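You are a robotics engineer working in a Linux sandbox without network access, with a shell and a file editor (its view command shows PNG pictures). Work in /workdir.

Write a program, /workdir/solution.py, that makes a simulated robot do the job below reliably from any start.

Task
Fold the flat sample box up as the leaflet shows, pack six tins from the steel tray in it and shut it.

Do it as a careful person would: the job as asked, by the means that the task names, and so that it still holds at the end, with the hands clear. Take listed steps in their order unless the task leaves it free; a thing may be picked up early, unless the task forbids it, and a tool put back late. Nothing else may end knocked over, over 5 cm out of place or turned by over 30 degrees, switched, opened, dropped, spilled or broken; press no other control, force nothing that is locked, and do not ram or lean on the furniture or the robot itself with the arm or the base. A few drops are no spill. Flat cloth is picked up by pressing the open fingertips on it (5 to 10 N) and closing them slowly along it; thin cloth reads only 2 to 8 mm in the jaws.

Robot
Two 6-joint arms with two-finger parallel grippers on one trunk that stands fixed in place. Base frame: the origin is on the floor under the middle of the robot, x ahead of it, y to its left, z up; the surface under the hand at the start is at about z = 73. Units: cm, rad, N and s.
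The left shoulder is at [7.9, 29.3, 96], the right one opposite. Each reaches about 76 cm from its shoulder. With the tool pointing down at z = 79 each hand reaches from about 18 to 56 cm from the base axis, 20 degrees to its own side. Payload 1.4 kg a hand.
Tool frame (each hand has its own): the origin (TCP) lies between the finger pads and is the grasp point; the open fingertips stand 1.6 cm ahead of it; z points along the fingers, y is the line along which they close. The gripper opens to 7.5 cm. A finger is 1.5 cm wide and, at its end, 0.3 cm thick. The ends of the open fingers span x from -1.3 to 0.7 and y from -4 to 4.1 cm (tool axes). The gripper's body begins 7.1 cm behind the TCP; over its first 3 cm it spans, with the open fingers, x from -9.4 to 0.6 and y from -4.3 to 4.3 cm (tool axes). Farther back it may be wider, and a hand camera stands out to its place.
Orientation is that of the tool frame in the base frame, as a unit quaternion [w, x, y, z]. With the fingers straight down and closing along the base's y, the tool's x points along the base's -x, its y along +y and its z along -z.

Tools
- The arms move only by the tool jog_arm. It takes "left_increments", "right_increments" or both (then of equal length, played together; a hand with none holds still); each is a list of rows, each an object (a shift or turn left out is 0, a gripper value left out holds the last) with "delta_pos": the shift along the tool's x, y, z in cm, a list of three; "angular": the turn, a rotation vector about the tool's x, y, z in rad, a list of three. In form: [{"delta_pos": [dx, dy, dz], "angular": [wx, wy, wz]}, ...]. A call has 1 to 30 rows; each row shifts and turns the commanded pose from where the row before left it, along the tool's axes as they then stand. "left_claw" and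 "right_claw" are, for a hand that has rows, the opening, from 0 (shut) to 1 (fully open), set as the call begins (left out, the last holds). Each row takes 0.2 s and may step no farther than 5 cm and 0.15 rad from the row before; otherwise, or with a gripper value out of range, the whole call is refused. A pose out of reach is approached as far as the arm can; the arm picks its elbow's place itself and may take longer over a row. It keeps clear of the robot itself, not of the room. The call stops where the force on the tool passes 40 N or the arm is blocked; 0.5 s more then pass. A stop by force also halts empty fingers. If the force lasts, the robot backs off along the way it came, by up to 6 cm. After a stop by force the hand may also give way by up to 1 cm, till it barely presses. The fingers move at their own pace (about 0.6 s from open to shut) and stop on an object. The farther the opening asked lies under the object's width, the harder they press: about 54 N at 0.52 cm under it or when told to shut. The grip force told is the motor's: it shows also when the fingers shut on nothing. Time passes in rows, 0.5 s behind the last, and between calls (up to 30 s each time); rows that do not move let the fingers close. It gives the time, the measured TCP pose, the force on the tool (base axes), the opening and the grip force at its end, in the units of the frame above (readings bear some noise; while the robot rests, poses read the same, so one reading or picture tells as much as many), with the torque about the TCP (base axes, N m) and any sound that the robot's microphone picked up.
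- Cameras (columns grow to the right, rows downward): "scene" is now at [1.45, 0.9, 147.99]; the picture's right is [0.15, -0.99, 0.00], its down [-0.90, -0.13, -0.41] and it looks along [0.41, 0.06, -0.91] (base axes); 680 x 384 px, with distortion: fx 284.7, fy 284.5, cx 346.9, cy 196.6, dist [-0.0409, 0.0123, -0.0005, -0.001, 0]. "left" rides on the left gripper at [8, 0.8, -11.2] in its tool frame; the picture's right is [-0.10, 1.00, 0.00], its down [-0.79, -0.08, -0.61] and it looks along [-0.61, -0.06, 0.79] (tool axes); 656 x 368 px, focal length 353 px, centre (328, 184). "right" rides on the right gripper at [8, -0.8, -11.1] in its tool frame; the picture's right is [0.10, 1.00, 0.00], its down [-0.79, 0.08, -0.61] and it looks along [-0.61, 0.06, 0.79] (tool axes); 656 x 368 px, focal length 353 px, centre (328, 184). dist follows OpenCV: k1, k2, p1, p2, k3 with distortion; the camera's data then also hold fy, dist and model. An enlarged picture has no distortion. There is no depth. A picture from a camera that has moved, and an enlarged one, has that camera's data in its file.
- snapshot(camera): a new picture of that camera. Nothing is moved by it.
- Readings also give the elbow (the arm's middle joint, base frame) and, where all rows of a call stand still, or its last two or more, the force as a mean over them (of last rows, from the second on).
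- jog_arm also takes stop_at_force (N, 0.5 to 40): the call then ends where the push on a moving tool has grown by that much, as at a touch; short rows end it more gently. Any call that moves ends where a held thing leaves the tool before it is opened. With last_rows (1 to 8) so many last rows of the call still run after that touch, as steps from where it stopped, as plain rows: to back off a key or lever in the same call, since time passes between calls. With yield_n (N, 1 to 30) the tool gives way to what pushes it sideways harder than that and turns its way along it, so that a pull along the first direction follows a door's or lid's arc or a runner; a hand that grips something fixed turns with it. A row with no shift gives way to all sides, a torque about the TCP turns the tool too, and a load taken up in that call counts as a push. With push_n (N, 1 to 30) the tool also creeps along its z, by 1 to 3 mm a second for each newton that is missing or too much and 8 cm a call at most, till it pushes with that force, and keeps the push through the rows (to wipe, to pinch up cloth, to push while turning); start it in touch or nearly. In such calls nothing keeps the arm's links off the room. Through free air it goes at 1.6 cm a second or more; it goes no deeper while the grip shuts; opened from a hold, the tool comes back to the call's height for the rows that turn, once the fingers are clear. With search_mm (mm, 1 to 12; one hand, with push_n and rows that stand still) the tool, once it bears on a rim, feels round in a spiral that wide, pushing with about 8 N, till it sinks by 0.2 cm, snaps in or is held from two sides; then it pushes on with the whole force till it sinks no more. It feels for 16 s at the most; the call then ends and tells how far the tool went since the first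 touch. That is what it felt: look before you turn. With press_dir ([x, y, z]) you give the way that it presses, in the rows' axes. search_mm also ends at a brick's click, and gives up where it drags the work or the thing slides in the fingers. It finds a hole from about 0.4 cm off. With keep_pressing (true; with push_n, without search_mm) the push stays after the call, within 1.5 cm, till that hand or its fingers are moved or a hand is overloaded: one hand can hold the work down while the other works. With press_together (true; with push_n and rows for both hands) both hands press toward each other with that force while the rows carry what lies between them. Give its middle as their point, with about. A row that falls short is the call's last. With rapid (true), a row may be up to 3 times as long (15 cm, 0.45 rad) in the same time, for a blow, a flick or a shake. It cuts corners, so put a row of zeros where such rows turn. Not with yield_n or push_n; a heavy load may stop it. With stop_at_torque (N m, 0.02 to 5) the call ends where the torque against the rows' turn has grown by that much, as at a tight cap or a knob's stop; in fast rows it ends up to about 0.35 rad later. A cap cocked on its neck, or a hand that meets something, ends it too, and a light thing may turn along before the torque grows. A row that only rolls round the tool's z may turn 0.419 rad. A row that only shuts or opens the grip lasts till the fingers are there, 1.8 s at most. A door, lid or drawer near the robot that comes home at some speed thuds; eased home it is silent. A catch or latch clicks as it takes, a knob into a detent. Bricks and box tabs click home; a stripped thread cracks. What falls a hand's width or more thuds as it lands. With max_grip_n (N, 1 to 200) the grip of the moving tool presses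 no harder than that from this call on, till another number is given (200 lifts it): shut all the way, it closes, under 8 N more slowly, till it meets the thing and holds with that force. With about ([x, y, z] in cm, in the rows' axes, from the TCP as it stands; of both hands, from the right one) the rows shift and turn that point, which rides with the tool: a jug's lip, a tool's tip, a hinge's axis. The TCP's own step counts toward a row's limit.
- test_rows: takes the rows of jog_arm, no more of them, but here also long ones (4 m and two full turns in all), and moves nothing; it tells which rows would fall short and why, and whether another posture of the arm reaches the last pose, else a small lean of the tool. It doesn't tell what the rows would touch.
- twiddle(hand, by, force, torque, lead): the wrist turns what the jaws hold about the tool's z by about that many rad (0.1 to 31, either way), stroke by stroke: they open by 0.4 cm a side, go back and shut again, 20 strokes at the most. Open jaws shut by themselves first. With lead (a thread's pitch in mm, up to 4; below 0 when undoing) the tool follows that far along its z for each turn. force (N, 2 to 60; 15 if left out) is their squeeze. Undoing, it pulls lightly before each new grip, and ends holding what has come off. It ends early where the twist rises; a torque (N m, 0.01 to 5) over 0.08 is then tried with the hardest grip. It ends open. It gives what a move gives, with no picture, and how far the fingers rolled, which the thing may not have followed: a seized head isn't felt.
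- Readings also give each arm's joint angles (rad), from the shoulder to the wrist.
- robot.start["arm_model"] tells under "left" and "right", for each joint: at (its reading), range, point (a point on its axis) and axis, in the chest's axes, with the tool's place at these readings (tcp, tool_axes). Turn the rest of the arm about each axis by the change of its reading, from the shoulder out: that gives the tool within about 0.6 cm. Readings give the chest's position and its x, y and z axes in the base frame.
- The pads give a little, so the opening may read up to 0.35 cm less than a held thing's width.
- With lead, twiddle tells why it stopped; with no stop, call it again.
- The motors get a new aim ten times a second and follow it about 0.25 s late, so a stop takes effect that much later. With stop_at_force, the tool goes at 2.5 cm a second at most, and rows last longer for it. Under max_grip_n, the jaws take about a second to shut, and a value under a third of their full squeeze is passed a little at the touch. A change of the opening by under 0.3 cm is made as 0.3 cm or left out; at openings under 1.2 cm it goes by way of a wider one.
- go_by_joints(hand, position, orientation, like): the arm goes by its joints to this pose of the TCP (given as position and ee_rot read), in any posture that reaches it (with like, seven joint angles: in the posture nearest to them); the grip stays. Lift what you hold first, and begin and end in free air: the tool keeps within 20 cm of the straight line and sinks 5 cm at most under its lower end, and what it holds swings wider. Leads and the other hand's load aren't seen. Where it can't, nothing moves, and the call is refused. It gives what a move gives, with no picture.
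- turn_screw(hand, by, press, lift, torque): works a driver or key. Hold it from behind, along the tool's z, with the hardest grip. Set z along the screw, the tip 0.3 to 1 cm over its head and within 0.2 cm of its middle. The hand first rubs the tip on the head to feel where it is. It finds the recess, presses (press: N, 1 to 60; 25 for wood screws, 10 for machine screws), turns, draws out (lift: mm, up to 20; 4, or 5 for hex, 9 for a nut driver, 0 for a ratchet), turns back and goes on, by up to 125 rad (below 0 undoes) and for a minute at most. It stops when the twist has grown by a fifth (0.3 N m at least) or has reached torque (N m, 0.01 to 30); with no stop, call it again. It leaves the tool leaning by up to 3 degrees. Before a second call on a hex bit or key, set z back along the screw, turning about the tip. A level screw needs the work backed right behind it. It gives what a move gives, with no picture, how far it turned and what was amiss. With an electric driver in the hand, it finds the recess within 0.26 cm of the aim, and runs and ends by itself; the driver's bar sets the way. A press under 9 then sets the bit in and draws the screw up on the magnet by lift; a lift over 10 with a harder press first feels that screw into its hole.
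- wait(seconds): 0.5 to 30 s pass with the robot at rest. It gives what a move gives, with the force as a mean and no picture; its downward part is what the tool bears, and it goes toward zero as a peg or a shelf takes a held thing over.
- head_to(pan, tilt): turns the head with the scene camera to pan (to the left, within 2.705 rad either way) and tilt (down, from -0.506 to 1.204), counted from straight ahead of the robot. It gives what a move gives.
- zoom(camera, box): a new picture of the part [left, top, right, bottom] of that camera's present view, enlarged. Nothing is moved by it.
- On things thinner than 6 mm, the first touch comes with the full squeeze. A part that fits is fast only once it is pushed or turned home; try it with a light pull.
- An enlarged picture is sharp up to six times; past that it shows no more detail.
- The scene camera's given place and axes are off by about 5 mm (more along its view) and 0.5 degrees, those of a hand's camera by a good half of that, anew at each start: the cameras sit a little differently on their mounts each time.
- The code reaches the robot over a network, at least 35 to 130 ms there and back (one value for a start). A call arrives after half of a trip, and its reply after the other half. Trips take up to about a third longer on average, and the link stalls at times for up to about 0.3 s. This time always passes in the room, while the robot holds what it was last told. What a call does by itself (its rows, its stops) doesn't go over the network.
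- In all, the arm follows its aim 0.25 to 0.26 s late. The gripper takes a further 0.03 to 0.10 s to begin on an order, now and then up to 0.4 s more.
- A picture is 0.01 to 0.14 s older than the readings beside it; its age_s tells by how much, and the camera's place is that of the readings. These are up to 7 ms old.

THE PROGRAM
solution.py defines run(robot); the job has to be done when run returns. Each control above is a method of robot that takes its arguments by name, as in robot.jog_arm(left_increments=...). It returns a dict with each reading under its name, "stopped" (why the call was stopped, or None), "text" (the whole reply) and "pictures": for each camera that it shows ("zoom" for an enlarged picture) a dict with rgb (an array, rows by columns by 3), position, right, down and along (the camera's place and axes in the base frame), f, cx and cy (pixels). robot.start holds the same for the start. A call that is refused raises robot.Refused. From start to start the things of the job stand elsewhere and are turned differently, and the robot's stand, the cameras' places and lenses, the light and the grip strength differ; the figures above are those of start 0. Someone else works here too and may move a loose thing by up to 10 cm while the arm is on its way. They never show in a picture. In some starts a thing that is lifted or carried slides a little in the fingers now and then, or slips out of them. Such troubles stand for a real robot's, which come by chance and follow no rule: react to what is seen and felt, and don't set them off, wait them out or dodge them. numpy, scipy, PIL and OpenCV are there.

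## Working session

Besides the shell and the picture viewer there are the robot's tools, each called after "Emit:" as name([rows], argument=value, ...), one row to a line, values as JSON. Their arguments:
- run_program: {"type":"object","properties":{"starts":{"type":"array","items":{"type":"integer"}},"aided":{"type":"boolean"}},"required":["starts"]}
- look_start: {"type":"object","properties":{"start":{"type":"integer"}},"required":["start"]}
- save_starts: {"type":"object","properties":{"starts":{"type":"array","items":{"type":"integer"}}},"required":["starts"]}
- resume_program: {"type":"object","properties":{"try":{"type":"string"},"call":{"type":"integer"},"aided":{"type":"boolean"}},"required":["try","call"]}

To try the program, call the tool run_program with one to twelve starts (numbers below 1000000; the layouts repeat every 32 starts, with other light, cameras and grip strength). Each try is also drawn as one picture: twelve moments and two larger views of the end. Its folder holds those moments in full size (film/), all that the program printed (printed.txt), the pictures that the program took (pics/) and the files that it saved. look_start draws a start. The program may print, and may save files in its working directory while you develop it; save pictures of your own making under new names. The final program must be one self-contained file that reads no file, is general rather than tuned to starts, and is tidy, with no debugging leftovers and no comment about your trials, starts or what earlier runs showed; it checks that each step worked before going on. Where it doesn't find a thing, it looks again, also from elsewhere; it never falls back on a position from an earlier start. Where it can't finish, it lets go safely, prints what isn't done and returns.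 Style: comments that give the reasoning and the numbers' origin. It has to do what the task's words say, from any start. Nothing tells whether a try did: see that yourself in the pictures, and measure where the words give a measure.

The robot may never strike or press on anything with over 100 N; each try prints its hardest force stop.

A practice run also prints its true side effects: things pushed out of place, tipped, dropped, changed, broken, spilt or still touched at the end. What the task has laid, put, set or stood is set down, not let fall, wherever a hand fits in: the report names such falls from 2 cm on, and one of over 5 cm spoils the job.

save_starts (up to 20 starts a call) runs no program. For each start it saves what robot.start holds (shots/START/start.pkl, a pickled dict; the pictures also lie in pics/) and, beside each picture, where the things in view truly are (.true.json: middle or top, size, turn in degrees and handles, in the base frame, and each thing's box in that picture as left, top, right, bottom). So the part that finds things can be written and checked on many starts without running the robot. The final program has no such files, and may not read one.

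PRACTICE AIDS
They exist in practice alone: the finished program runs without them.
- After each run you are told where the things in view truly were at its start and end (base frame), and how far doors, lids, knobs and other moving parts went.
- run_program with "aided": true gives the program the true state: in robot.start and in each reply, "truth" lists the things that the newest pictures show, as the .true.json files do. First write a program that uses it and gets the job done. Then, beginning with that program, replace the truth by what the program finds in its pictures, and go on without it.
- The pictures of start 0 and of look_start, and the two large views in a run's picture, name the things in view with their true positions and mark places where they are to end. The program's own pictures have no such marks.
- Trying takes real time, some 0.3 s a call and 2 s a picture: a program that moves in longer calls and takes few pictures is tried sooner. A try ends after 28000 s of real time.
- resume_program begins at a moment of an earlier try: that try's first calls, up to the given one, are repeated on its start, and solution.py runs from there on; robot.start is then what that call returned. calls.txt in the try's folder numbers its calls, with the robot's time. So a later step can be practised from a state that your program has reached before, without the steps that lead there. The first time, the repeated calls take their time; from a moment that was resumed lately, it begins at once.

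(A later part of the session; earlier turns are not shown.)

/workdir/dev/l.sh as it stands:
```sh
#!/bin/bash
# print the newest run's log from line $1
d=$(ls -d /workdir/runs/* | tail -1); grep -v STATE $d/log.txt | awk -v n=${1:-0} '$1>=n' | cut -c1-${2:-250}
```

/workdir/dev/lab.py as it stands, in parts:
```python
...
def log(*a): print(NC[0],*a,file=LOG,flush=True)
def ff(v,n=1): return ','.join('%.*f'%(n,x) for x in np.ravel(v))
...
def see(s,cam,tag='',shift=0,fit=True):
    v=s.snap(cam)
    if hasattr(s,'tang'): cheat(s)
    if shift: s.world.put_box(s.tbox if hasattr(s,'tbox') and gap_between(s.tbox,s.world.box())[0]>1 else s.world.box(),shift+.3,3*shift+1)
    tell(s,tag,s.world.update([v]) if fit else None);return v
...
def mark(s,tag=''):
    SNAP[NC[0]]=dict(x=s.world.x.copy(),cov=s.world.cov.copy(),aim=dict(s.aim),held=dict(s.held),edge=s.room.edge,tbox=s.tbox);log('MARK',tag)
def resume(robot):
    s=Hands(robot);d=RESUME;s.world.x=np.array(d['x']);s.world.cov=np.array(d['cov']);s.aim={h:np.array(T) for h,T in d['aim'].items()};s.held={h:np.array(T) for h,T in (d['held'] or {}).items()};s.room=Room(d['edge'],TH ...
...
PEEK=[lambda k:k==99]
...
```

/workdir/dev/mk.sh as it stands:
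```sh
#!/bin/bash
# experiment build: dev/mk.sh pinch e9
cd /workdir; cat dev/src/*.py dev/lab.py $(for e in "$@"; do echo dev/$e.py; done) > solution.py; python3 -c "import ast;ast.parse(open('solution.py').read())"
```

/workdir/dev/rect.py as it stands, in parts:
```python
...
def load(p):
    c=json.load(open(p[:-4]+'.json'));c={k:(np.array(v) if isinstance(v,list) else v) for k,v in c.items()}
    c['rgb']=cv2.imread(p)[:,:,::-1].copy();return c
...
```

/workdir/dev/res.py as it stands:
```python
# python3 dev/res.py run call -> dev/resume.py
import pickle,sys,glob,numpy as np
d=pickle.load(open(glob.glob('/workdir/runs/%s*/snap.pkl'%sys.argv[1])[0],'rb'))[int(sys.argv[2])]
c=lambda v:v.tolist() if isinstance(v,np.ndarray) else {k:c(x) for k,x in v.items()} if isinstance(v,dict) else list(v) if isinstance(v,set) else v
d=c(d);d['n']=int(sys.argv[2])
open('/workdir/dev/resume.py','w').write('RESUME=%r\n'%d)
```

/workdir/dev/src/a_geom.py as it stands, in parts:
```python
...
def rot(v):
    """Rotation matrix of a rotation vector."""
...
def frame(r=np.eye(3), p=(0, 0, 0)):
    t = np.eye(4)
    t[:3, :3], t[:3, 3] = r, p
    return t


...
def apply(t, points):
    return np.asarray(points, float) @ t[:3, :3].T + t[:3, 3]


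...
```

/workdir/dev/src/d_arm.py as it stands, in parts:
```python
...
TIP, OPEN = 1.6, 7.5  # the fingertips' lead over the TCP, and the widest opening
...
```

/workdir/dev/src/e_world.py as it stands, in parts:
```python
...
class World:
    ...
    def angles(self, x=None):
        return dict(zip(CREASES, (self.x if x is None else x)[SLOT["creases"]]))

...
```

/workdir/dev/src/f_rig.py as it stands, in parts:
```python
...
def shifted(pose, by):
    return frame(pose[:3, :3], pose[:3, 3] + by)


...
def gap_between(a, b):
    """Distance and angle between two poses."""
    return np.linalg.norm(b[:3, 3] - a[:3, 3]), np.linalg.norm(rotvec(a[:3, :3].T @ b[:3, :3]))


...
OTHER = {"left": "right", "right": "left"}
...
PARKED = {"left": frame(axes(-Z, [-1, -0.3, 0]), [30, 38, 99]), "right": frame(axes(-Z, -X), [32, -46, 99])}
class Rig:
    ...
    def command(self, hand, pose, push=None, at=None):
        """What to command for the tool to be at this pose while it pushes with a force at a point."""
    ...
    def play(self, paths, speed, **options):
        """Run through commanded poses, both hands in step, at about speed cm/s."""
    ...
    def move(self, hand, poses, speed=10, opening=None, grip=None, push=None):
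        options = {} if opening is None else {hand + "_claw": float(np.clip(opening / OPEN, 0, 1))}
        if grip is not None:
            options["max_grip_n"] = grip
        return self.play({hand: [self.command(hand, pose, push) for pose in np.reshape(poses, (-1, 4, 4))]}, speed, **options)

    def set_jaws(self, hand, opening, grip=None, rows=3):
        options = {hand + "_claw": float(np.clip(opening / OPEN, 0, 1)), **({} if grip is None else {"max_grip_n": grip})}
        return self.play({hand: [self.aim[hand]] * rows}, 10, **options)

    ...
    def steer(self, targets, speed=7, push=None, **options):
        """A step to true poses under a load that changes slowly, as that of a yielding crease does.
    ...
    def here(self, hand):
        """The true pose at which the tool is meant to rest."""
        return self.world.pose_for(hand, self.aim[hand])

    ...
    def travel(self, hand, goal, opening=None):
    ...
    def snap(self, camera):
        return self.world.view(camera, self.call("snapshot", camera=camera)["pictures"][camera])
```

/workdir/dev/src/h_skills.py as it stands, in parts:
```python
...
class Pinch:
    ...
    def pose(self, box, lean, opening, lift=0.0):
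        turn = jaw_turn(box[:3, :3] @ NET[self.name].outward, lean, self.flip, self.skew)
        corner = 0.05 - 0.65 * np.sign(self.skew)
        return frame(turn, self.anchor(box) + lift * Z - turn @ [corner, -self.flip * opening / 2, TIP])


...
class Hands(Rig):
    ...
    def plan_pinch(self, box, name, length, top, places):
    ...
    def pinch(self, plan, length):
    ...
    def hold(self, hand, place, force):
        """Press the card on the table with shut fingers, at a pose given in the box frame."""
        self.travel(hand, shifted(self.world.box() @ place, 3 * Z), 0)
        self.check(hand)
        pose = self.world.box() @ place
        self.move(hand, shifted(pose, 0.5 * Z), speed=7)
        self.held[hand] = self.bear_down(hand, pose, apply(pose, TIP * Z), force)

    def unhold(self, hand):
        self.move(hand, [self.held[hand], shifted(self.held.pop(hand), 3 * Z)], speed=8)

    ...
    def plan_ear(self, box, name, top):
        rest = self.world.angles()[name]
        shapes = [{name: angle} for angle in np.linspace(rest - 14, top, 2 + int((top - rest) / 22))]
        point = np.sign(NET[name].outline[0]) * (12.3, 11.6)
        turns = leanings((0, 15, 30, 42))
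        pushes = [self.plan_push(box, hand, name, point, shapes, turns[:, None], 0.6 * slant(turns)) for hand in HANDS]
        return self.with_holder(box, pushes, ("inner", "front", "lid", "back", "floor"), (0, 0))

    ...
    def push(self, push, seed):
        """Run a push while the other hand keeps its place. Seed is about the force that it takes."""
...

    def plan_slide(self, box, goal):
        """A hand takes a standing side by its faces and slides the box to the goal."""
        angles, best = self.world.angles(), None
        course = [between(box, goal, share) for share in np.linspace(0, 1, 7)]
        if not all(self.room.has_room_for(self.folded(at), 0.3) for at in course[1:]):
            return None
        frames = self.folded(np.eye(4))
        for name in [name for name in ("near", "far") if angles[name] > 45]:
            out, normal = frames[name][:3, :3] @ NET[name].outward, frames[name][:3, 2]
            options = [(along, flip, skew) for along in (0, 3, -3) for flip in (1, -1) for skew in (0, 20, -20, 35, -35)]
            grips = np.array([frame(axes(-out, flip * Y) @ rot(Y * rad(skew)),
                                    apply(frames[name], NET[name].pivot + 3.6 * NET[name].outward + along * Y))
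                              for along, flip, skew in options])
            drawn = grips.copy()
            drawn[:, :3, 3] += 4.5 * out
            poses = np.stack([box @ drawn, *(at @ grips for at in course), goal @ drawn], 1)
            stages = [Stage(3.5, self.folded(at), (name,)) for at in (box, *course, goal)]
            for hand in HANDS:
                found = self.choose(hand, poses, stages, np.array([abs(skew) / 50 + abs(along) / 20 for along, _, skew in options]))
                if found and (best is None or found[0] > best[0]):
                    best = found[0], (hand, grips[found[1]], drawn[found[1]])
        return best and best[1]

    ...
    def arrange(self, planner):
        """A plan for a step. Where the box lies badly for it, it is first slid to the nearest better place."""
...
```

```bash
cd /workdir; python3 - <<'E'
p='dev/src/h_skills.py';s=open(p).read()
s=s.replace('''    def plan_slide(''','''    def squeeze_front(self, hand, pose):
        """From the end of the roll, shut the jaws on the double wall so that its tabs go home."""
        box, holder = self.world.box(), OTHER[hand]
        across = np.sign(pose[:3, 1] @ box[:3, 1]) * pose[:3, 1]
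        self.steer({hand: shifted(pose, -1.5 * across), **self.held}, 4, **{hand + "_claw": 4.5 / OPEN}, max_grip_n=30)
        self.peek(hand, 20)
        upright = rot(np.cross(across, box[:3, 1])) @ pose[:3, :3]
        grip = frame(upright, apply(box, [0, 7.32, 1.5]) - TIP * upright[:, 2])
        self.play({hand: [self.command(hand, shifted(grip, -0.4 * box[:3, 1]))] * 2, holder: [self.command(holder, self.held[holder], -6 * Z)] * 2},
                  12, **{hand + "_claw": 2.2 / OPEN})
        self.peek(hand, 21)
        self.unhold(holder)
        self.play({hand: [self.command(hand, grip)] * 6}, 5, **{hand + "_claw": 0.0}, max_grip_n=40)
        self.peek(hand, 22)
        self.set_jaws(hand, 3.5)
        self.move(hand, shifted(grip, -6 * upright[:, 2]), speed=8)

    def plan_slide(''')
open(p,'w').write(s)
E
cat > dev/e10.py <<'E'
def crease(s,name,L,goal,top,places):
    for i in range(7):
        rest=s.world.angles()[name]+(s.world.angles()['inner'] if name=='rim' else 0)
        if rest>=goal: break
        p=s.arrange(lambda box:s.plan_pinch(box,name,L,top,places))
        log('PLAN',name,p and (p.hand,p.along,p.flip,p.skew,round(p.back,1),ff(p.states,0)))
        s.pinch(p,L);see(s,p.hand,'free',0.5)
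    mark(s,name)
def say(name,e,place): log('PLAN',name,e.hand,'%.1f'%e.merit,ff(e.poses[1][:3,2],2),ff(e.poses[1][:3,0],2),ff(e.poses[-1][:3,2],2),'hold',ff(place[:3,3]),ff(place[:3,2],2))
def clear(s,h):
    if gap_between(s.here(h),PARKED[h])[0]>3: s.travel(h,PARKED[h])
def ears(s,names,top=160):
    for name in names:
        e,place=s.arrange(lambda box:s.plan_ear(box,name,top));h=e.hand;say(name,e,place)
        clear(s,h);s.hold(OTHER[h],place,16)
        poses=s.push(e,2);s.move(h,[poses[-3],shifted(poses[-4],4.5*Z)],speed=8)
        see(s,h,'free',0.3);s.unhold(OTHER[h]);mark(s,name)
def roll(s):
    e,place=s.arrange(s.plan_roll);h=e.hand;say('roll',e,place)
    clear(s,h);s.hold(OTHER[h],place,22);mark(s,'held')
    poses=s.push(e,7);mark(s,'rolled');s.squeeze_front(h,poses[-2]);see(s,h,'free',0.5);mark(s,'locked')
E
cat > dev/e11.py <<'E'
def main(robot,S):
    s=resume(robot);S.append(s);PEEK[0]=lambda k:True
    ears(s,['far back ear','near back ear','far front ear','near front ear'])
    crease(s,'rim',5.34,62,130,(0,1.5,-1.5))
    roll(s)
E
python3 - <<'E'
import pickle
f='/workdir/runs/029_start10/snap.pkl';d=pickle.load(open(f,'rb'))
for v in d.values(): v['held']={}
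pickle.dump(d,open(f,'wb'))
E
python3 dev/res.py 029 192; dev/mk.sh resume e10 e11
```

```text
(no output)
```

Emit:
resume_program(try="029_start10", call=192, aided=true)

```text
start 10: the program crashed; ended at 376 s after 115 calls; force stops 0; side effects: none; picture: runs/031_start10/film.png
truly, at the start (base frame, cm): flat sample box middle [38.3, -23.4, 73.1], turned -177.0 degrees; tin middle [41.4, 8.4, 74.5], turned 61.0 degrees; flat sample box inside top [38.3, -23.5, 73.3], turned -177.0 degrees; tin middle [51.5, 12.2, 74.5], turned 38.0 degrees; tin middle [37.7, 18.5, 74.5], turned 130.0 degrees; tin middle [48.3, 5.3, 74.5], turned 15.0 degrees; tin middle [44.6, 15.3, 74.5], turned 84.0 degrees; tin middle [34.5, 11.6, 74.5], turned 107.0 degrees; flat sample box front wall middle [37.8, -13.3, 73.1], turned to -0.0 degrees (shut 90.0, open 0.0); flat sample box wall top middle [37.7, -10.5, 73.1], turned to -0.0 degrees (shut 90.0, open 0.0); flat sample box inner wall middle [37.5, -7.7, 73.1], turned to -0.0 degrees (shut 90.0, open 0.0); flat sample box right front ear middle [25.7, -13.8, 73.1], turned to -0.0 degrees (shut 90.0, open 0.0); flat sample box right side middle [26.2, -24.0, 73.1], turned to 0.0 degrees (shut 90.0, open 0.0); flat sample box left front ear middle [49.9, -12.5, 73.1], turned to -0.0 degrees (shut 90.0, open 0.0); flat sample box left side middle [50.4, -22.8, 73.1], turned to 0.0 degrees (shut 90.0, open 0.0); flat sample box back wall middle [38.8, -33.5, 73.1], turned to -0.0 degrees (shut 90.0, open 0.0)
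truly, at the end (base frame, cm): flat sample box middle [39.0, -27.7, 73.2], turned -167.0 degrees; flat sample box inside top [39.0, -27.8, 73.3], turned -167.0 degrees; flat sample box left front ear middle [45.2, -18.1, 76.6], turned to 77.2 degrees (shut 90.0, open 0.0); flat sample box right front ear middle [28.9, -20.9, 76.4], turned to 59.1 degrees (shut 90.0, open 0.0); flat sample box front wall middle [36.7, -17.8, 73.2], turned to -0.0 degrees (shut 90.0, open 0.0); flat sample box left side middle [49.5, -25.3, 75.3], turned to 62.8 degrees (shut 90.0, open 0.0); flat sample box wall top middle [36.1, -15.1, 73.2], turned to 0.1 degrees (shut 90.0, open 0.0); flat sample box inner wall middle [35.5, -12.4, 73.2], turned to -0.1 degrees (shut 90.0, open 0.0); flat sample box left back ear middle [48.8, -33.3, 76.6], turned to 81.6 degrees (shut 90.0, open 0.0); flat sample box right side middle [28.6, -30.0, 75.4], turned to 66.8 degrees (shut 90.0, open 0.0); flat sample box back wall middle [41.2, -37.5, 73.2], turned to 0.0 degrees (shut 90.0, open 0.0); flat sample box right back ear middle [32.8, -37.0, 76.5], turned to 81.1 degrees (shut 90.0, open 0.0); flat sample box lid middle [43.4, -46.9, 73.2], turned to -0.0 degrees (shut 90.0, open 0.0); flat sample box left lid wing middle [54.2, -44.7, 73.2], turned to 0.2 degrees (shut 90.0, open 0.0); flat sample box right lid wing middle [32.6, -49.7, 73.2], turned to 0.2 degrees (shut 90.0, open 0.0); flat sample box lid flap middle [45.4, -55.8, 73.2], turned to 0.0 degrees (shut 90.0, open 0.0)
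truly, parts that move: flat sample box front wall turns from 90 (shut) to 0 (open) degrees: -0 at the start, -0 to 2.1 on the way, -0 at the end; flat sample box wall top turns from 90 (shut) to 0 (open) degrees: -0 at the start, -0.1 to 0.1 on the way, 0.1 at the end; flat sample box inner wall turns from 90 (shut) to 0 (open) degrees: -0 at the start, -0.1 to -0 on the way, -0.1 at the end; flat sample box right front ear turns from 90 (shut) to 0 (open) degrees: -0 at the start, -1.3 to 110.4 on the way, 59.1 at the end; flat sample box right side turns from 90 (shut) to 0 (open) degrees: 0 at the start, 0 to 134.4 on the way, 66.8 at the end; flat sample box left front ear turns from 90 (shut) to 0 (open) degrees: -0 at the start, -4.2 to 151.6 on the way, 77.2 at the end; flat sample box left side turns from 90 (shut) to 0 (open) degrees: 0 at the start, 0 to 137 on the way, 62.8 at the end; flat sample box back wall turns from 90 (shut) to 0 (open) degrees: -0 at the start, -1.6 to 2.7 on the way, 0 at the end
Traceback (most recent call last):
  File "solution.py", line 1328, in run
    try: main(robot,S)
         ~~~~^^^^^^^^^
  File "solution.py", line 1358, in main
    crease(s,'rim',5.34,62,130,(0,1.5,-1.5))
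    ~~~~~~^^^^^^^^^^^^^^^^^^^^^^^^^^^^^^^^^^
  File "solution.py", line 1340, in crease
    s.pinch(p,L);see(s,p.hand,'free',0.5)
    ~~~~~~~^^^^^
  File "solution.py", line 1062, in pinch
    self.travel(hand, plan.pose(self.world.box(), first, OPEN, hover), OPEN)
    ~~~~~~~~~~~^^^^^^^^^^^^^^^^^^^^^^^^^^^^^^^^^^^^^^^^^^^^^^^^^^^^^^^^^^^^^
  File "solution.py", line 940, in travel
    self.move(hand, [*poses[:-1][1::2], poses[-1]], speed=22, opening=opening)
    ~~~~~~~~~^^^^^^^^^^^^^^^^^^^^^^^^^^^^^^^^^^^^^^^^^^^^^^^^^^^^^^^^^^^^^^^^^
  File "solution.py", line 849, in move
    return self.play({hand: [self.command(hand, pose, push) for pose in np.reshape(poses, (-1, 4, 4))]}, speed, **options)
           ~~~~~~~~~^^^^^^^^^^^^^^^^^^^^^^^^^^^^^^^^^^^^^^^^^^^^^^^^^^^^^^^^^^^^^^^^^^^^^^^^^^^^^^^^^^^^^^^^^^^^^^^^^^^^^^
  File "solution.py", line 1283, in play
    try: return _play(s,paths,speed,**kw)
                ~~~~~^^^^^^^^^^^^^^^^^^^^
  File "solution.py", line 842, in play
    raise Trouble(reply["stopped"] or "a pose was out of reach")
<run_path>.Trouble: a pose was out of reach
```

```bash
cd /workdir; dev/l.sh 17 200 | head -70
```

```text
192 PLAN far back ear right 0.4 -0.00,0.00,-1.00 0.07,1.00,0.00 -0.00,0.00,-1.00 hold -5.5,9.6,1.9 -0.00,0.00,-1.00
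193 r tip -7.9,-21.0,24.3 z -0.00,0.00,-1.00 e 0.1,-0.1,-0.1 F 0,0,-3 M -0.01,0.01,-0.08 w 7.46 0
194 l tip -5.4,9.5,3.5 z 0.00,-0.00,-1.00 e 0.1,-0.1,0.1 F -4,10,1 M -0.06,-0.03,-0.07 w 0.0 42
195 LOOK check True 49/50 box 38.3,-24.8,0.0,0.0,-0.0,3.9 true 38.9,-25.2,4.0 {'far': (73, 72.7), 'near': (70, 70.6)}
196 l tip -5.5,9.6,1.0 z -0.00,0.00,-1.00 e 0.1,0.0,0.2 F 1,0,1 M 0.00,0.02,-0.00 w 0.0 41
197 l tip -5.4,9.6,0.4 z -0.00,0.00,-1.00 e 0.1,-0.0,0.3 F 4,-6,6 M 0.09,-0.01,-0.04 w 0.0 42
198 l tip -5.4,9.6,0.2 z -0.01,0.00,-1.00 e 0.0,0.0,0.7 F 2,-2,9 M 0.09,0.00,-0.03 w 0.0 42
199 l tip -5.4,9.9,0.0 z -0.00,0.00,-1.00 e -0.1,-1.2,1.6 F 3,-3,16 M 0.18,0.04,-0.00 w 0.0 42
200 r tip 12.6,-11.0,6.4 z -0.00,0.00,-1.00 e -0.3,-0.0,-0.0 F -5,2,-1 M -0.05,-0.02,-0.06 w 2.05 0
201 LOOK check True 37/39 box 38.4,-24.7,-0.0,0.0,-0.0,3.8 true 38.9,-25.2,4.0 {'far': (73, 72.7), 'near': (70, 70.6)}
202 r tip 12.8,-11.0,2.0 z -0.00,0.00,-1.00 e -0.1,0.1,0.1 F -2,0,2 M -0.04,0.07,0.01 w 0.0 0
203 r tip 10.6,-11.5,2.1 z -0.03,0.01,-1.00 e 0.3,0.0,-0.2 F 7,-1,-1 M -0.01,0.08,-0.03 w 0.0 0
203 l tip -5.5,9.6,0.1 z 0.00,0.01,-1.00 e -0.4,-1.0,1.4 F 3,-4,14 M 0.13,0.14,-0.05 w 0.0 42
204 PEEK 38.9,-25.2,4.0 {'far back ear': 6.7, 'far': 81.2, 'near': 70.6}
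205 r tip 9.7,-11.8,2.9 z -0.00,0.00,-1.00 e 0.2,0.1,-0.2 F 7,-1,-3 M 0.09,0.07,-0.07 w 0.0 0
205 l tip -5.5,9.7,0.1 z 0.00,0.01,-1.00 e -0.3,-0.8,1.1 F -5,6,11 M -0.01,0.11,-0.05 w 0.0 42
206 PEEK 38.9,-25.2,3.0 {'far back ear': 11.4, 'near': 70.6}
207 r tip 8.4,-11.2,3.4 z 0.01,-0.01,-1.00 e 0.5,-0.1,-0.2 F 7,-3,-3 M 0.05,-0.00,-0.03 w 0.0 0
207 l tip -5.5,9.6,0.2 z 0.01,0.00,-1.00 e -0.2,-0.8,1.0 F 3,-5,10 M 0.10,0.09,-0.06 w 0.0 41
208 PEEK 38.9,-25.2,3.0 {'far back ear': 23.6, 'front': 2.1, 'far': 93.5}
209 r tip 6.7,-9.9,3.7 z -0.00,-0.01,-1.00 e 0.4,-0.3,-0.2 F 6,-3,-3 M -0.02,0.02,0.02 w 0.0 0
209 l tip -5.4,9.6,0.2 z 0.01,0.00,-1.00 e -0.1,-0.6,0.9 F -4,6,8 M 0.02,0.02,-0.09 w 0.0 42
210 PEEK 38.8,-25.3,3.0 {'far back ear': 62.7, 'front': 1.9, 'back': -1.6, 'far': 90.8, 'near': 70.6}
211 r tip 6.2,-8.0,4.0 z -0.01,-0.01,-1.00 e 0.3,-0.4,-0.2 F 6,-3,-2 M 0.05,-0.02,0.04 w 0.0 0
211 l tip -5.5,9.6,0.3 z 0.00,0.01,-1.00 e -0.0,-0.5,0.8 F -3,4,8 M 0.09,0.03,-0.07 w 0.0 42
212 PEEK 38.8,-25.3,3.0 {'far back ear': 96.4, 'far': 84.6, 'near': 70.6}
213 r tip 6.1,-6.2,3.9 z -0.01,0.00,-1.00 e 0.0,-0.3,-0.3 F 5,-3,-2 M -0.05,0.00,0.05 w 0.0 0
213 l tip -5.5,9.6,0.2 z 0.00,0.01,-1.00 e 0.0,-0.5,0.7 F -3,6,6 M 0.06,0.04,-0.04 w 0.0 42
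214 PEEK 38.8,-25.3,3.0 {'far back ear': 119.9, 'far': 77.5, 'near': 70.6}
215 r tip 7.0,-4.5,3.9 z -0.00,0.00,-1.00 e -0.0,-0.1,-0.1 F -5,-1,2 M -0.02,-0.07,0.05 w 0.0 0
215 l tip -5.5,9.6,0.3 z 0.00,-0.00,-1.00 e 0.1,-0.4,0.6 F 4,-6,8 M 0.11,0.02,-0.01 w 0.0 42
216 PEEK 38.8,-25.3,3.0 {'far back ear': 140.6, 'far': 70.2, 'near': 70.6}
217 r tip 8.3,-3.6,3.3 z -0.01,0.00,-1.00 e -0.1,-0.1,-0.0 F -6,0,2 M -0.02,0.00,0.00 w 0.0 0
217 l tip -5.6,9.5,0.3 z 0.00,-0.00,-1.00 e 0.1,-0.4,0.6 F 3,-6,7 M 0.12,-0.02,-0.04 w 0.0 42
218 PEEK 38.8,-25.3,3.0 {'far back ear': 158.7, 'far': 67.9, 'near': 70.6}
219 r tip 6.3,-6.2,8.2 z -0.01,0.00,-1.00 e -0.1,-0.1,-0.2 F 1,-0,-2 M -0.04,-0.04,-0.02 w 0.0 0
220 LOOK free True 70/73 box 38.4,-24.9,0.0,-0.0,0.0,3.1 true 38.8,-25.3,3.0 {'far': (64, 64.2), 'far back ear': (81, 81.6), 'near': (70, 70.6), 'near back ear': (-2, None)}
221 l tip -5.6,9.8,3.1 z -0.01,0.01,-1.00 e 0.1,0.1,-0.2 F -0,1,-3 M -0.04,-0.04,0.04 w 0.0 42
221 MARK far back ear
221 PLAN near back ear right 0.4 0.00,0.00,-1.00 0.05,1.00,0.00 0.00,0.00,-1.00 hold 0.5,10.1,2.0 0.12,-0.23,-0.97
222 r tip -7.5,-20.6,24.2 z -0.00,0.00,-1.00 e 0.1,0.1,-0.3 F 1,0,-2 M -0.03,-0.06,-0.05 w 0.0 0
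223 l tip 0.6,9.7,3.4 z 0.12,-0.23,-0.97 e 0.0,0.0,-0.1 F 5,-9,-1 M 0.09,0.04,0.08 w 0.0 41
224 LOOK check True 76/79 box 38.2,-24.9,0.0,0.0,-0.0,3.0 true 38.8,-25.3,3.0 {'far': (64, 64.2), 'far back ear': (81, 81.5), 'near': (70, 70.6), 'near back ear': (-2, None)}
225 l tip 0.8,9.8,0.8 z 0.12,-0.22,-0.97 e 0.1,-0.0,-0.1 F -7,9,1 M -0.00,-0.03,0.03 w 0.0 42
226 l tip 0.8,9.7,0.3 z 0.12,-0.22,-0.97 e 0.1,-0.0,0.1 F -8,10,3 M -0.01,-0.06,0.03 w 0.0 42
227 l tip 0.7,9.7,0.1 z 0.11,-0.23,-0.97 e 0.1,-0.0,0.4 F -0,1,7 M 0.12,0.07,0.02 w 0.0 42
228 l tip 0.5,9.8,-0.1 z 0.10,-0.22,-0.97 e 0.4,-2.0,1.8 F -2,5,15 M 0.01,0.21,-0.04 w 0.0 42
229 r tip -13.1,-11.0,6.2 z -0.00,0.00,-1.00 e -0.2,-0.0,-0.1 F 4,-1,0 M -0.04,0.04,-0.02 w 0.0 0
230 LOOK check True 34/34 box 38.4,-25.1,0.0,-0.0,-0.0,3.2 true 38.8,-25.3,3.0 {'far': (64, None), 'far back ear': (81, None), 'near': (70, 70.6)}
231 r tip -13.0,-11.0,1.8 z 0.00,-0.00,-1.00 e -0.1,-0.0,0.0 F 0,0,3 M 0.01,0.03,-0.02 w 0.0 0
232 r tip -11.0,-11.8,2.2 z 0.02,0.00,-1.00 e -0.3,0.1,-0.2 F -4,1,1 M -0.01,-0.02,0.02 w 0.0 0
232 l tip 0.3,10.1,-0.0 z 0.11,-0.23,-0.97 e 0.6,-2.0,1.6 F 4,-4,14 M 0.14,0.13,0.04 w 0.0 41
233 PEEK 38.8,-25.3,3.0 {'near back ear': 7.4, 'near': 76.8}
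234 r tip -10.0,-11.9,2.9 z 0.00,-0.00,-1.00 e -0.4,-0.0,-0.2 F -4,1,1 M 0.02,-0.04,0.02 w 0.0 0
234 l tip 0.3,10.1,0.0 z 0.11,-0.23,-0.97 e 0.5,-1.9,1.3 F 3,-4,11 M -0.02,0.14,0.00 w 0.0 41
235 PEEK 38.8,-25.3,3.0 {'near back ear': 13.6}
236 r tip -8.3,-11.2,3.4 z -0.00,-0.01,-1.00 e -0.3,-0.1,-0.2 F -3,-1,-1 M 0.05,-0.01,0.08 w 0.0 0
236 l tip 0.5,10.3,0.0 z 0.12,-0.22,-0.97 e 0.4,-1.7,1.1 F -5,5,9 M -0.05,0.11,0.06 w 0.0 42
237 PEEK 39.0,-25.1,4.0 {'near back ear': 34.7}
238 r tip -7.0,-9.8,3.9 z -0.01,-0.00,-1.00 e -0.3,-0.3,-0.3 F -3,0,-2 M -0.05,-0.05,0.04 w 0.0 0
238 l tip 0.4,10.2,0.1 z 0.12,-0.22,-0.97 e 0.4,-1.5,0.9 F -4,6,8 M -0.09,0.08,0.03 w 0.0 41
239 PEEK 39.0,-25.1,4.0 {'front': 2.1, 'near back ear': 60.2, 'near': 84.0}
240 r tip -6.5,-7.8,4.1 z -0.00,-0.00,-1.00 e -0.4,-0.2,-0.3 F 3,-3,-2 M -0.04,0.04,0.07 w 0.0 0
240 l tip 0.5,10.2,0.1 z 0.12,-0.22,-0.97 e 0.4,-1.3,0.9 F 5,-6,7 M 0.14,0.04,0.04 w 0.0 42
241 PEEK 39.0,-25.1,4.0 {'near back ear': 93.0, 'back': -1.6, 'near': 79.2}
242 r tip -6.3,-6.4,4.0 z 0.00,-0.00,-1.00 e -0.2,-0.3,-0.3 F -2,-1,-1 M -0.08,-0.02,0.02 w 0.0 0
242 l tip 0.6,10.2,0.2 z 0.12,-0.22,-0.97 e 0.5,-1.1,0.8 F -4,2,5 M 0.02,0.02,0.06 w 0.0 41
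243 PEEK 39.0,-25.1,4.0 {'near back ear': 114.0, 'near': 76.4}
244 r tip -7.1,-4.7,3.9 z 0.01,0.00,-1.00 e 0.0,-0.3,-0.2 F 4,-1,-3 M -0.01,0.06,0.00 w 0.0 0
244 l tip 0.5,10.2,0.2 z 0.12,-0.22,-0.97 e 0.5,-0.9,0.7 F -3,4,7 M -0.01,0.06,0.00 w 0.0 42
```

```bash
cd /workdir; dev/l.sh 246 200 | grep -vE "^[0-9]+ r tip" | awk '$1<251 || $1>252' | sed -e 's/ M [^ ]* / /' | cut -c1-175 | tail -62
```

```text
246 l tip 0.4,10.1,0.2 z 0.11,-0.22,-0.97 e 0.4,-0.9,0.6 F -3,6,4 w 0.0 41
247 PEEK 38.9,-25.1,4.0 {'near back ear': 159.0, 'near': 67.0}
249 LOOK free True 87/89 box 38.5,-24.9,0.0,-0.0,0.0,3.6 true 38.9,-25.1,4.0 {'far': (64, None), 'far back ear': (82, None), 'near': (65, 64.6), 'near back ear': (81, 81.5)}
250 l tip 0.4,9.8,2.9 z 0.11,-0.23,-0.97 e 0.0,0.0,-0.2 F 2,-2,-3 w 0.0 42
250 MARK near back ear
250 PLAN far front ear left -0.2 0.42,-0.28,-0.87 -0.55,-0.83,-0.00 0.42,-0.28,-0.87 hold 0.4,-14.6,1.9 0.00,0.00,-1.00
253 LOOK check True 63/64 box 38.6,-25.0,0.0,-0.0,0.0,3.5 true 38.9,-25.1,4.0 {'far': (64, 64.2), 'far back ear': (82, 81.4), 'near': (65, None), 'near back ear': (81, 81.4)}
257 l tip 16.4,10.2,4.5 z 0.41,-0.28,-0.87 e -0.0,0.1,0.2 F -6,5,3 w 0.0 42
258 LOOK check True 30/30 box 38.2,-24.6,-0.0,-0.0,-0.0,3.6 true 38.9,-25.1,4.0 {'far': (64, 64.2), 'far back ear': (82, 81.4), 'near': (65, None), 'near back ear': (81, 81.4)
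259 l tip 16.4,10.3,-0.2 z 0.41,-0.28,-0.87 e 0.0,0.1,0.1 F -4,2,2 w 0.0 42
260 l tip 13.0,11.8,0.9 z 0.40,-0.28,-0.87 e 0.3,0.3,-0.3 F 7,-6,-3 w 0.0 42
261 PEEK 38.9,-25.1,4.0 {'far front ear': 7.5, 'far back ear': 81.4, 'near back ear': 81.4, 'far': 68.8}
262 l tip 10.4,12.0,2.7 z 0.41,-0.28,-0.87 e 0.3,0.2,-0.2 F 6,-6,-3 w 0.0 42
263 PEEK 38.9,-25.1,4.0 {'far front ear': 17.6, 'far back ear': 81.4, 'near back ear': 81.4}
264 l tip 8.7,11.2,3.6 z 0.41,-0.27,-0.87 e 0.4,0.3,-0.3 F 7,-6,-3 w 0.0 42
265 PEEK 38.9,-25.1,4.0 {'far front ear': 36.4, 'far back ear': 81.4, 'near back ear': 81.4}
266 l tip 7.2,9.5,4.2 z 0.41,-0.28,-0.87 e 0.3,0.3,-0.3 F 2,-1,-2 w 0.0 42
267 PEEK 38.8,-25.3,4.0 {'far front ear': 58.0, 'far back ear': 81.4, 'near back ear': 81.4}
268 l tip 6.8,7.9,4.6 z 0.42,-0.27,-0.87 e 0.2,0.3,-0.1 F -4,5,1 w 0.0 41
269 PEEK 38.8,-25.3,4.0 {'far front ear': 82.0, 'back': 1.7, 'far back ear': 81.4, 'far': 76.4}
270 l tip 6.9,6.0,4.3 z 0.42,-0.28,-0.87 e 0.2,0.3,-0.1 F -5,7,1 w 0.0 42
271 PEEK 38.9,-25.4,3.0 {'far front ear': 110.6, 'far': 70.2, 'far back ear': 81.4, 'near back ear': 81.4}
272 l tip 8.0,4.4,4.1 z 0.41,-0.28,-0.87 e 0.3,0.2,0.0 F -5,9,2 w 0.0 42
273 PEEK 38.9,-25.4,3.0 {'far front ear': 133.6, 'far': 65.3, 'far back ear': 81.4, 'near back ear': 81.4}
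274 l tip 9.0,3.3,3.3 z 0.41,-0.28,-0.87 e 0.1,0.1,-0.0 F -7,10,1 w 0.0 42
275 PEEK 38.9,-25.4,3.0 {'far front ear': 151.6, 'far': 62.2, 'far back ear': 81.4, 'near back ear': 81.4}
276 l tip 7.2,6.0,8.6 z 0.41,-0.28,-0.87 e 0.2,-0.0,-0.3 F 4,-7,-1 w 0.0 42
277 LOOK free True 58/58 box 38.5,-24.9,0.0,0.0,0.0,3.9 true 38.9,-25.4,3.0 {'far': (62, 62.0), 'far front ear': (79, 77.6), 'far back ear': (82, 81.4), 'near': (65, None), 'n
278 MARK far front ear
278 PLAN near front ear left -0.2 -0.03,-0.50,-0.87 0.06,0.86,-0.50 -0.03,-0.50,-0.87 hold 2.5,-9.4,1.9 0.00,-0.00,-1.00
279 l tip -4.4,63.2,24.2 z -0.01,0.00,-1.00 e -0.1,-0.2,-0.2 F 3,1,2 w 0.0 42
281 LOOK check True 79/82 box 38.4,-24.9,-0.0,0.0,0.0,3.7 true 38.9,-25.4,3.0 {'far': (61, 62.0), 'far front ear': (78, 77.6), 'far back ear': (82, 81.4), 'near': (64, 64.6), 
285 l tip -13.6,11.1,5.9 z -0.03,-0.50,-0.87 e -0.1,0.1,0.2 F 0,-2,2 w 0.0 42
286 LOOK check True 68/72 box 38.4,-25.0,0.0,-0.0,-0.0,3.9 true 38.9,-25.4,3.0 {'far': (62, 62.0), 'far front ear': (78, None), 'far back ear': (82, 81.4), 'near': (64, 64.6),
287 l tip -13.4,11.0,1.3 z -0.03,-0.50,-0.87 e 0.0,0.0,-0.0 F 1,1,2 w 0.0 42
288 l tip -11.1,11.3,2.1 z -0.01,-0.51,-0.86 e -0.1,-0.2,-0.2 F -0,-5,-4 w 0.0 41
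289 PEEK 38.9,-25.4,3.0 {'near front ear': 7.3, 'far back ear': 81.3, 'near back ear': 81.3}
290 l tip -10.5,12.0,2.7 z -0.03,-0.50,-0.86 e -0.1,-0.2,-0.2 F 1,-4,-3 w 0.0 41
291 PEEK 38.9,-25.4,3.0 {'near front ear': 8.5, 'far back ear': 81.3, 'near back ear': 81.3}
292 l tip -8.8,11.7,3.6 z -0.04,-0.49,-0.87 e -0.1,0.1,-0.1 F -4,6,-0 w 0.0 42
293 PEEK 38.9,-25.4,3.0 {'near front ear': 21.2, 'back': 2.5, 'far back ear': 81.3, 'near back ear': 81.3}
294 l tip -7.6,10.1,4.0 z -0.04,-0.48,-0.87 e -0.2,0.3,-0.3 F -5,7,2 w 0.0 41
295 PEEK 38.8,-25.6,4.0 {'near front ear': 52.3, 'back': 2.4, 'far back ear': 81.3, 'near back ear': 81.3}
296 l tip -6.8,8.0,4.4 z -0.03,-0.50,-0.86 e -0.1,0.4,-0.3 F -3,8,1 w 0.0 41
297 PEEK 38.8,-25.6,4.0 {'near front ear': 81.6, 'back': 2.7, 'far back ear': 81.3, 'near back ear': 81.3, 'near': 82.7}
298 l tip -6.8,5.8,4.5 z -0.03,-0.51,-0.86 e 0.2,0.1,-0.1 F -3,8,0 w 0.0 42
299 PEEK 38.8,-25.6,4.0 {'near front ear': 110.4, 'far back ear': 81.3, 'near': 68.2, 'near back ear': 81.3}
300 l tip -7.9,4.5,4.1 z -0.03,-0.50,-0.86 e 0.2,-0.1,0.0 F -3,10,2 w 0.0 42
301 PEEK 37.8,-27.0,8.0 {'near front ear': 104.5, 'far back ear': 81.2, 'near': 66.0, 'far': 62.0}
302 l tip -9.0,3.5,3.4 z -0.03,-0.49,-0.87 e 0.2,-0.1,0.1 F -3,8,2 w 0.0 42
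303 PEEK 37.3,-27.7,10.0 {'near front ear': 108.2, 'far back ear': 81.2, 'near': 66.0, 'far': 62.0}
304 l tip -6.8,6.1,8.5 z -0.03,-0.50,-0.86 e 0.2,-0.1,-0.3 F 3,-8,-1 w 0.0 42
305 LOOK free True 99/100 box 37.4,-27.7,0.0,-0.0,-0.0,11.2 true 37.7,-28.2,11.0 {'far': (62, 62.0), 'far front ear': (79, None), 'far back ear': (82, 81.2), 'near': (65, None
306 MARK near front ear
306 PLAN rim ('right', -1.5, 1, 0, np.float64(1.8), '-2,7,0,6,7,9,14,7,19,22,7,30,30,7,41')
307 TEXT ['right hand out of reach, approached as far as the arm can: row 9 (row 9: the arm would meet the other arm; short by 1.5 cm and 0.122 rad)']
```

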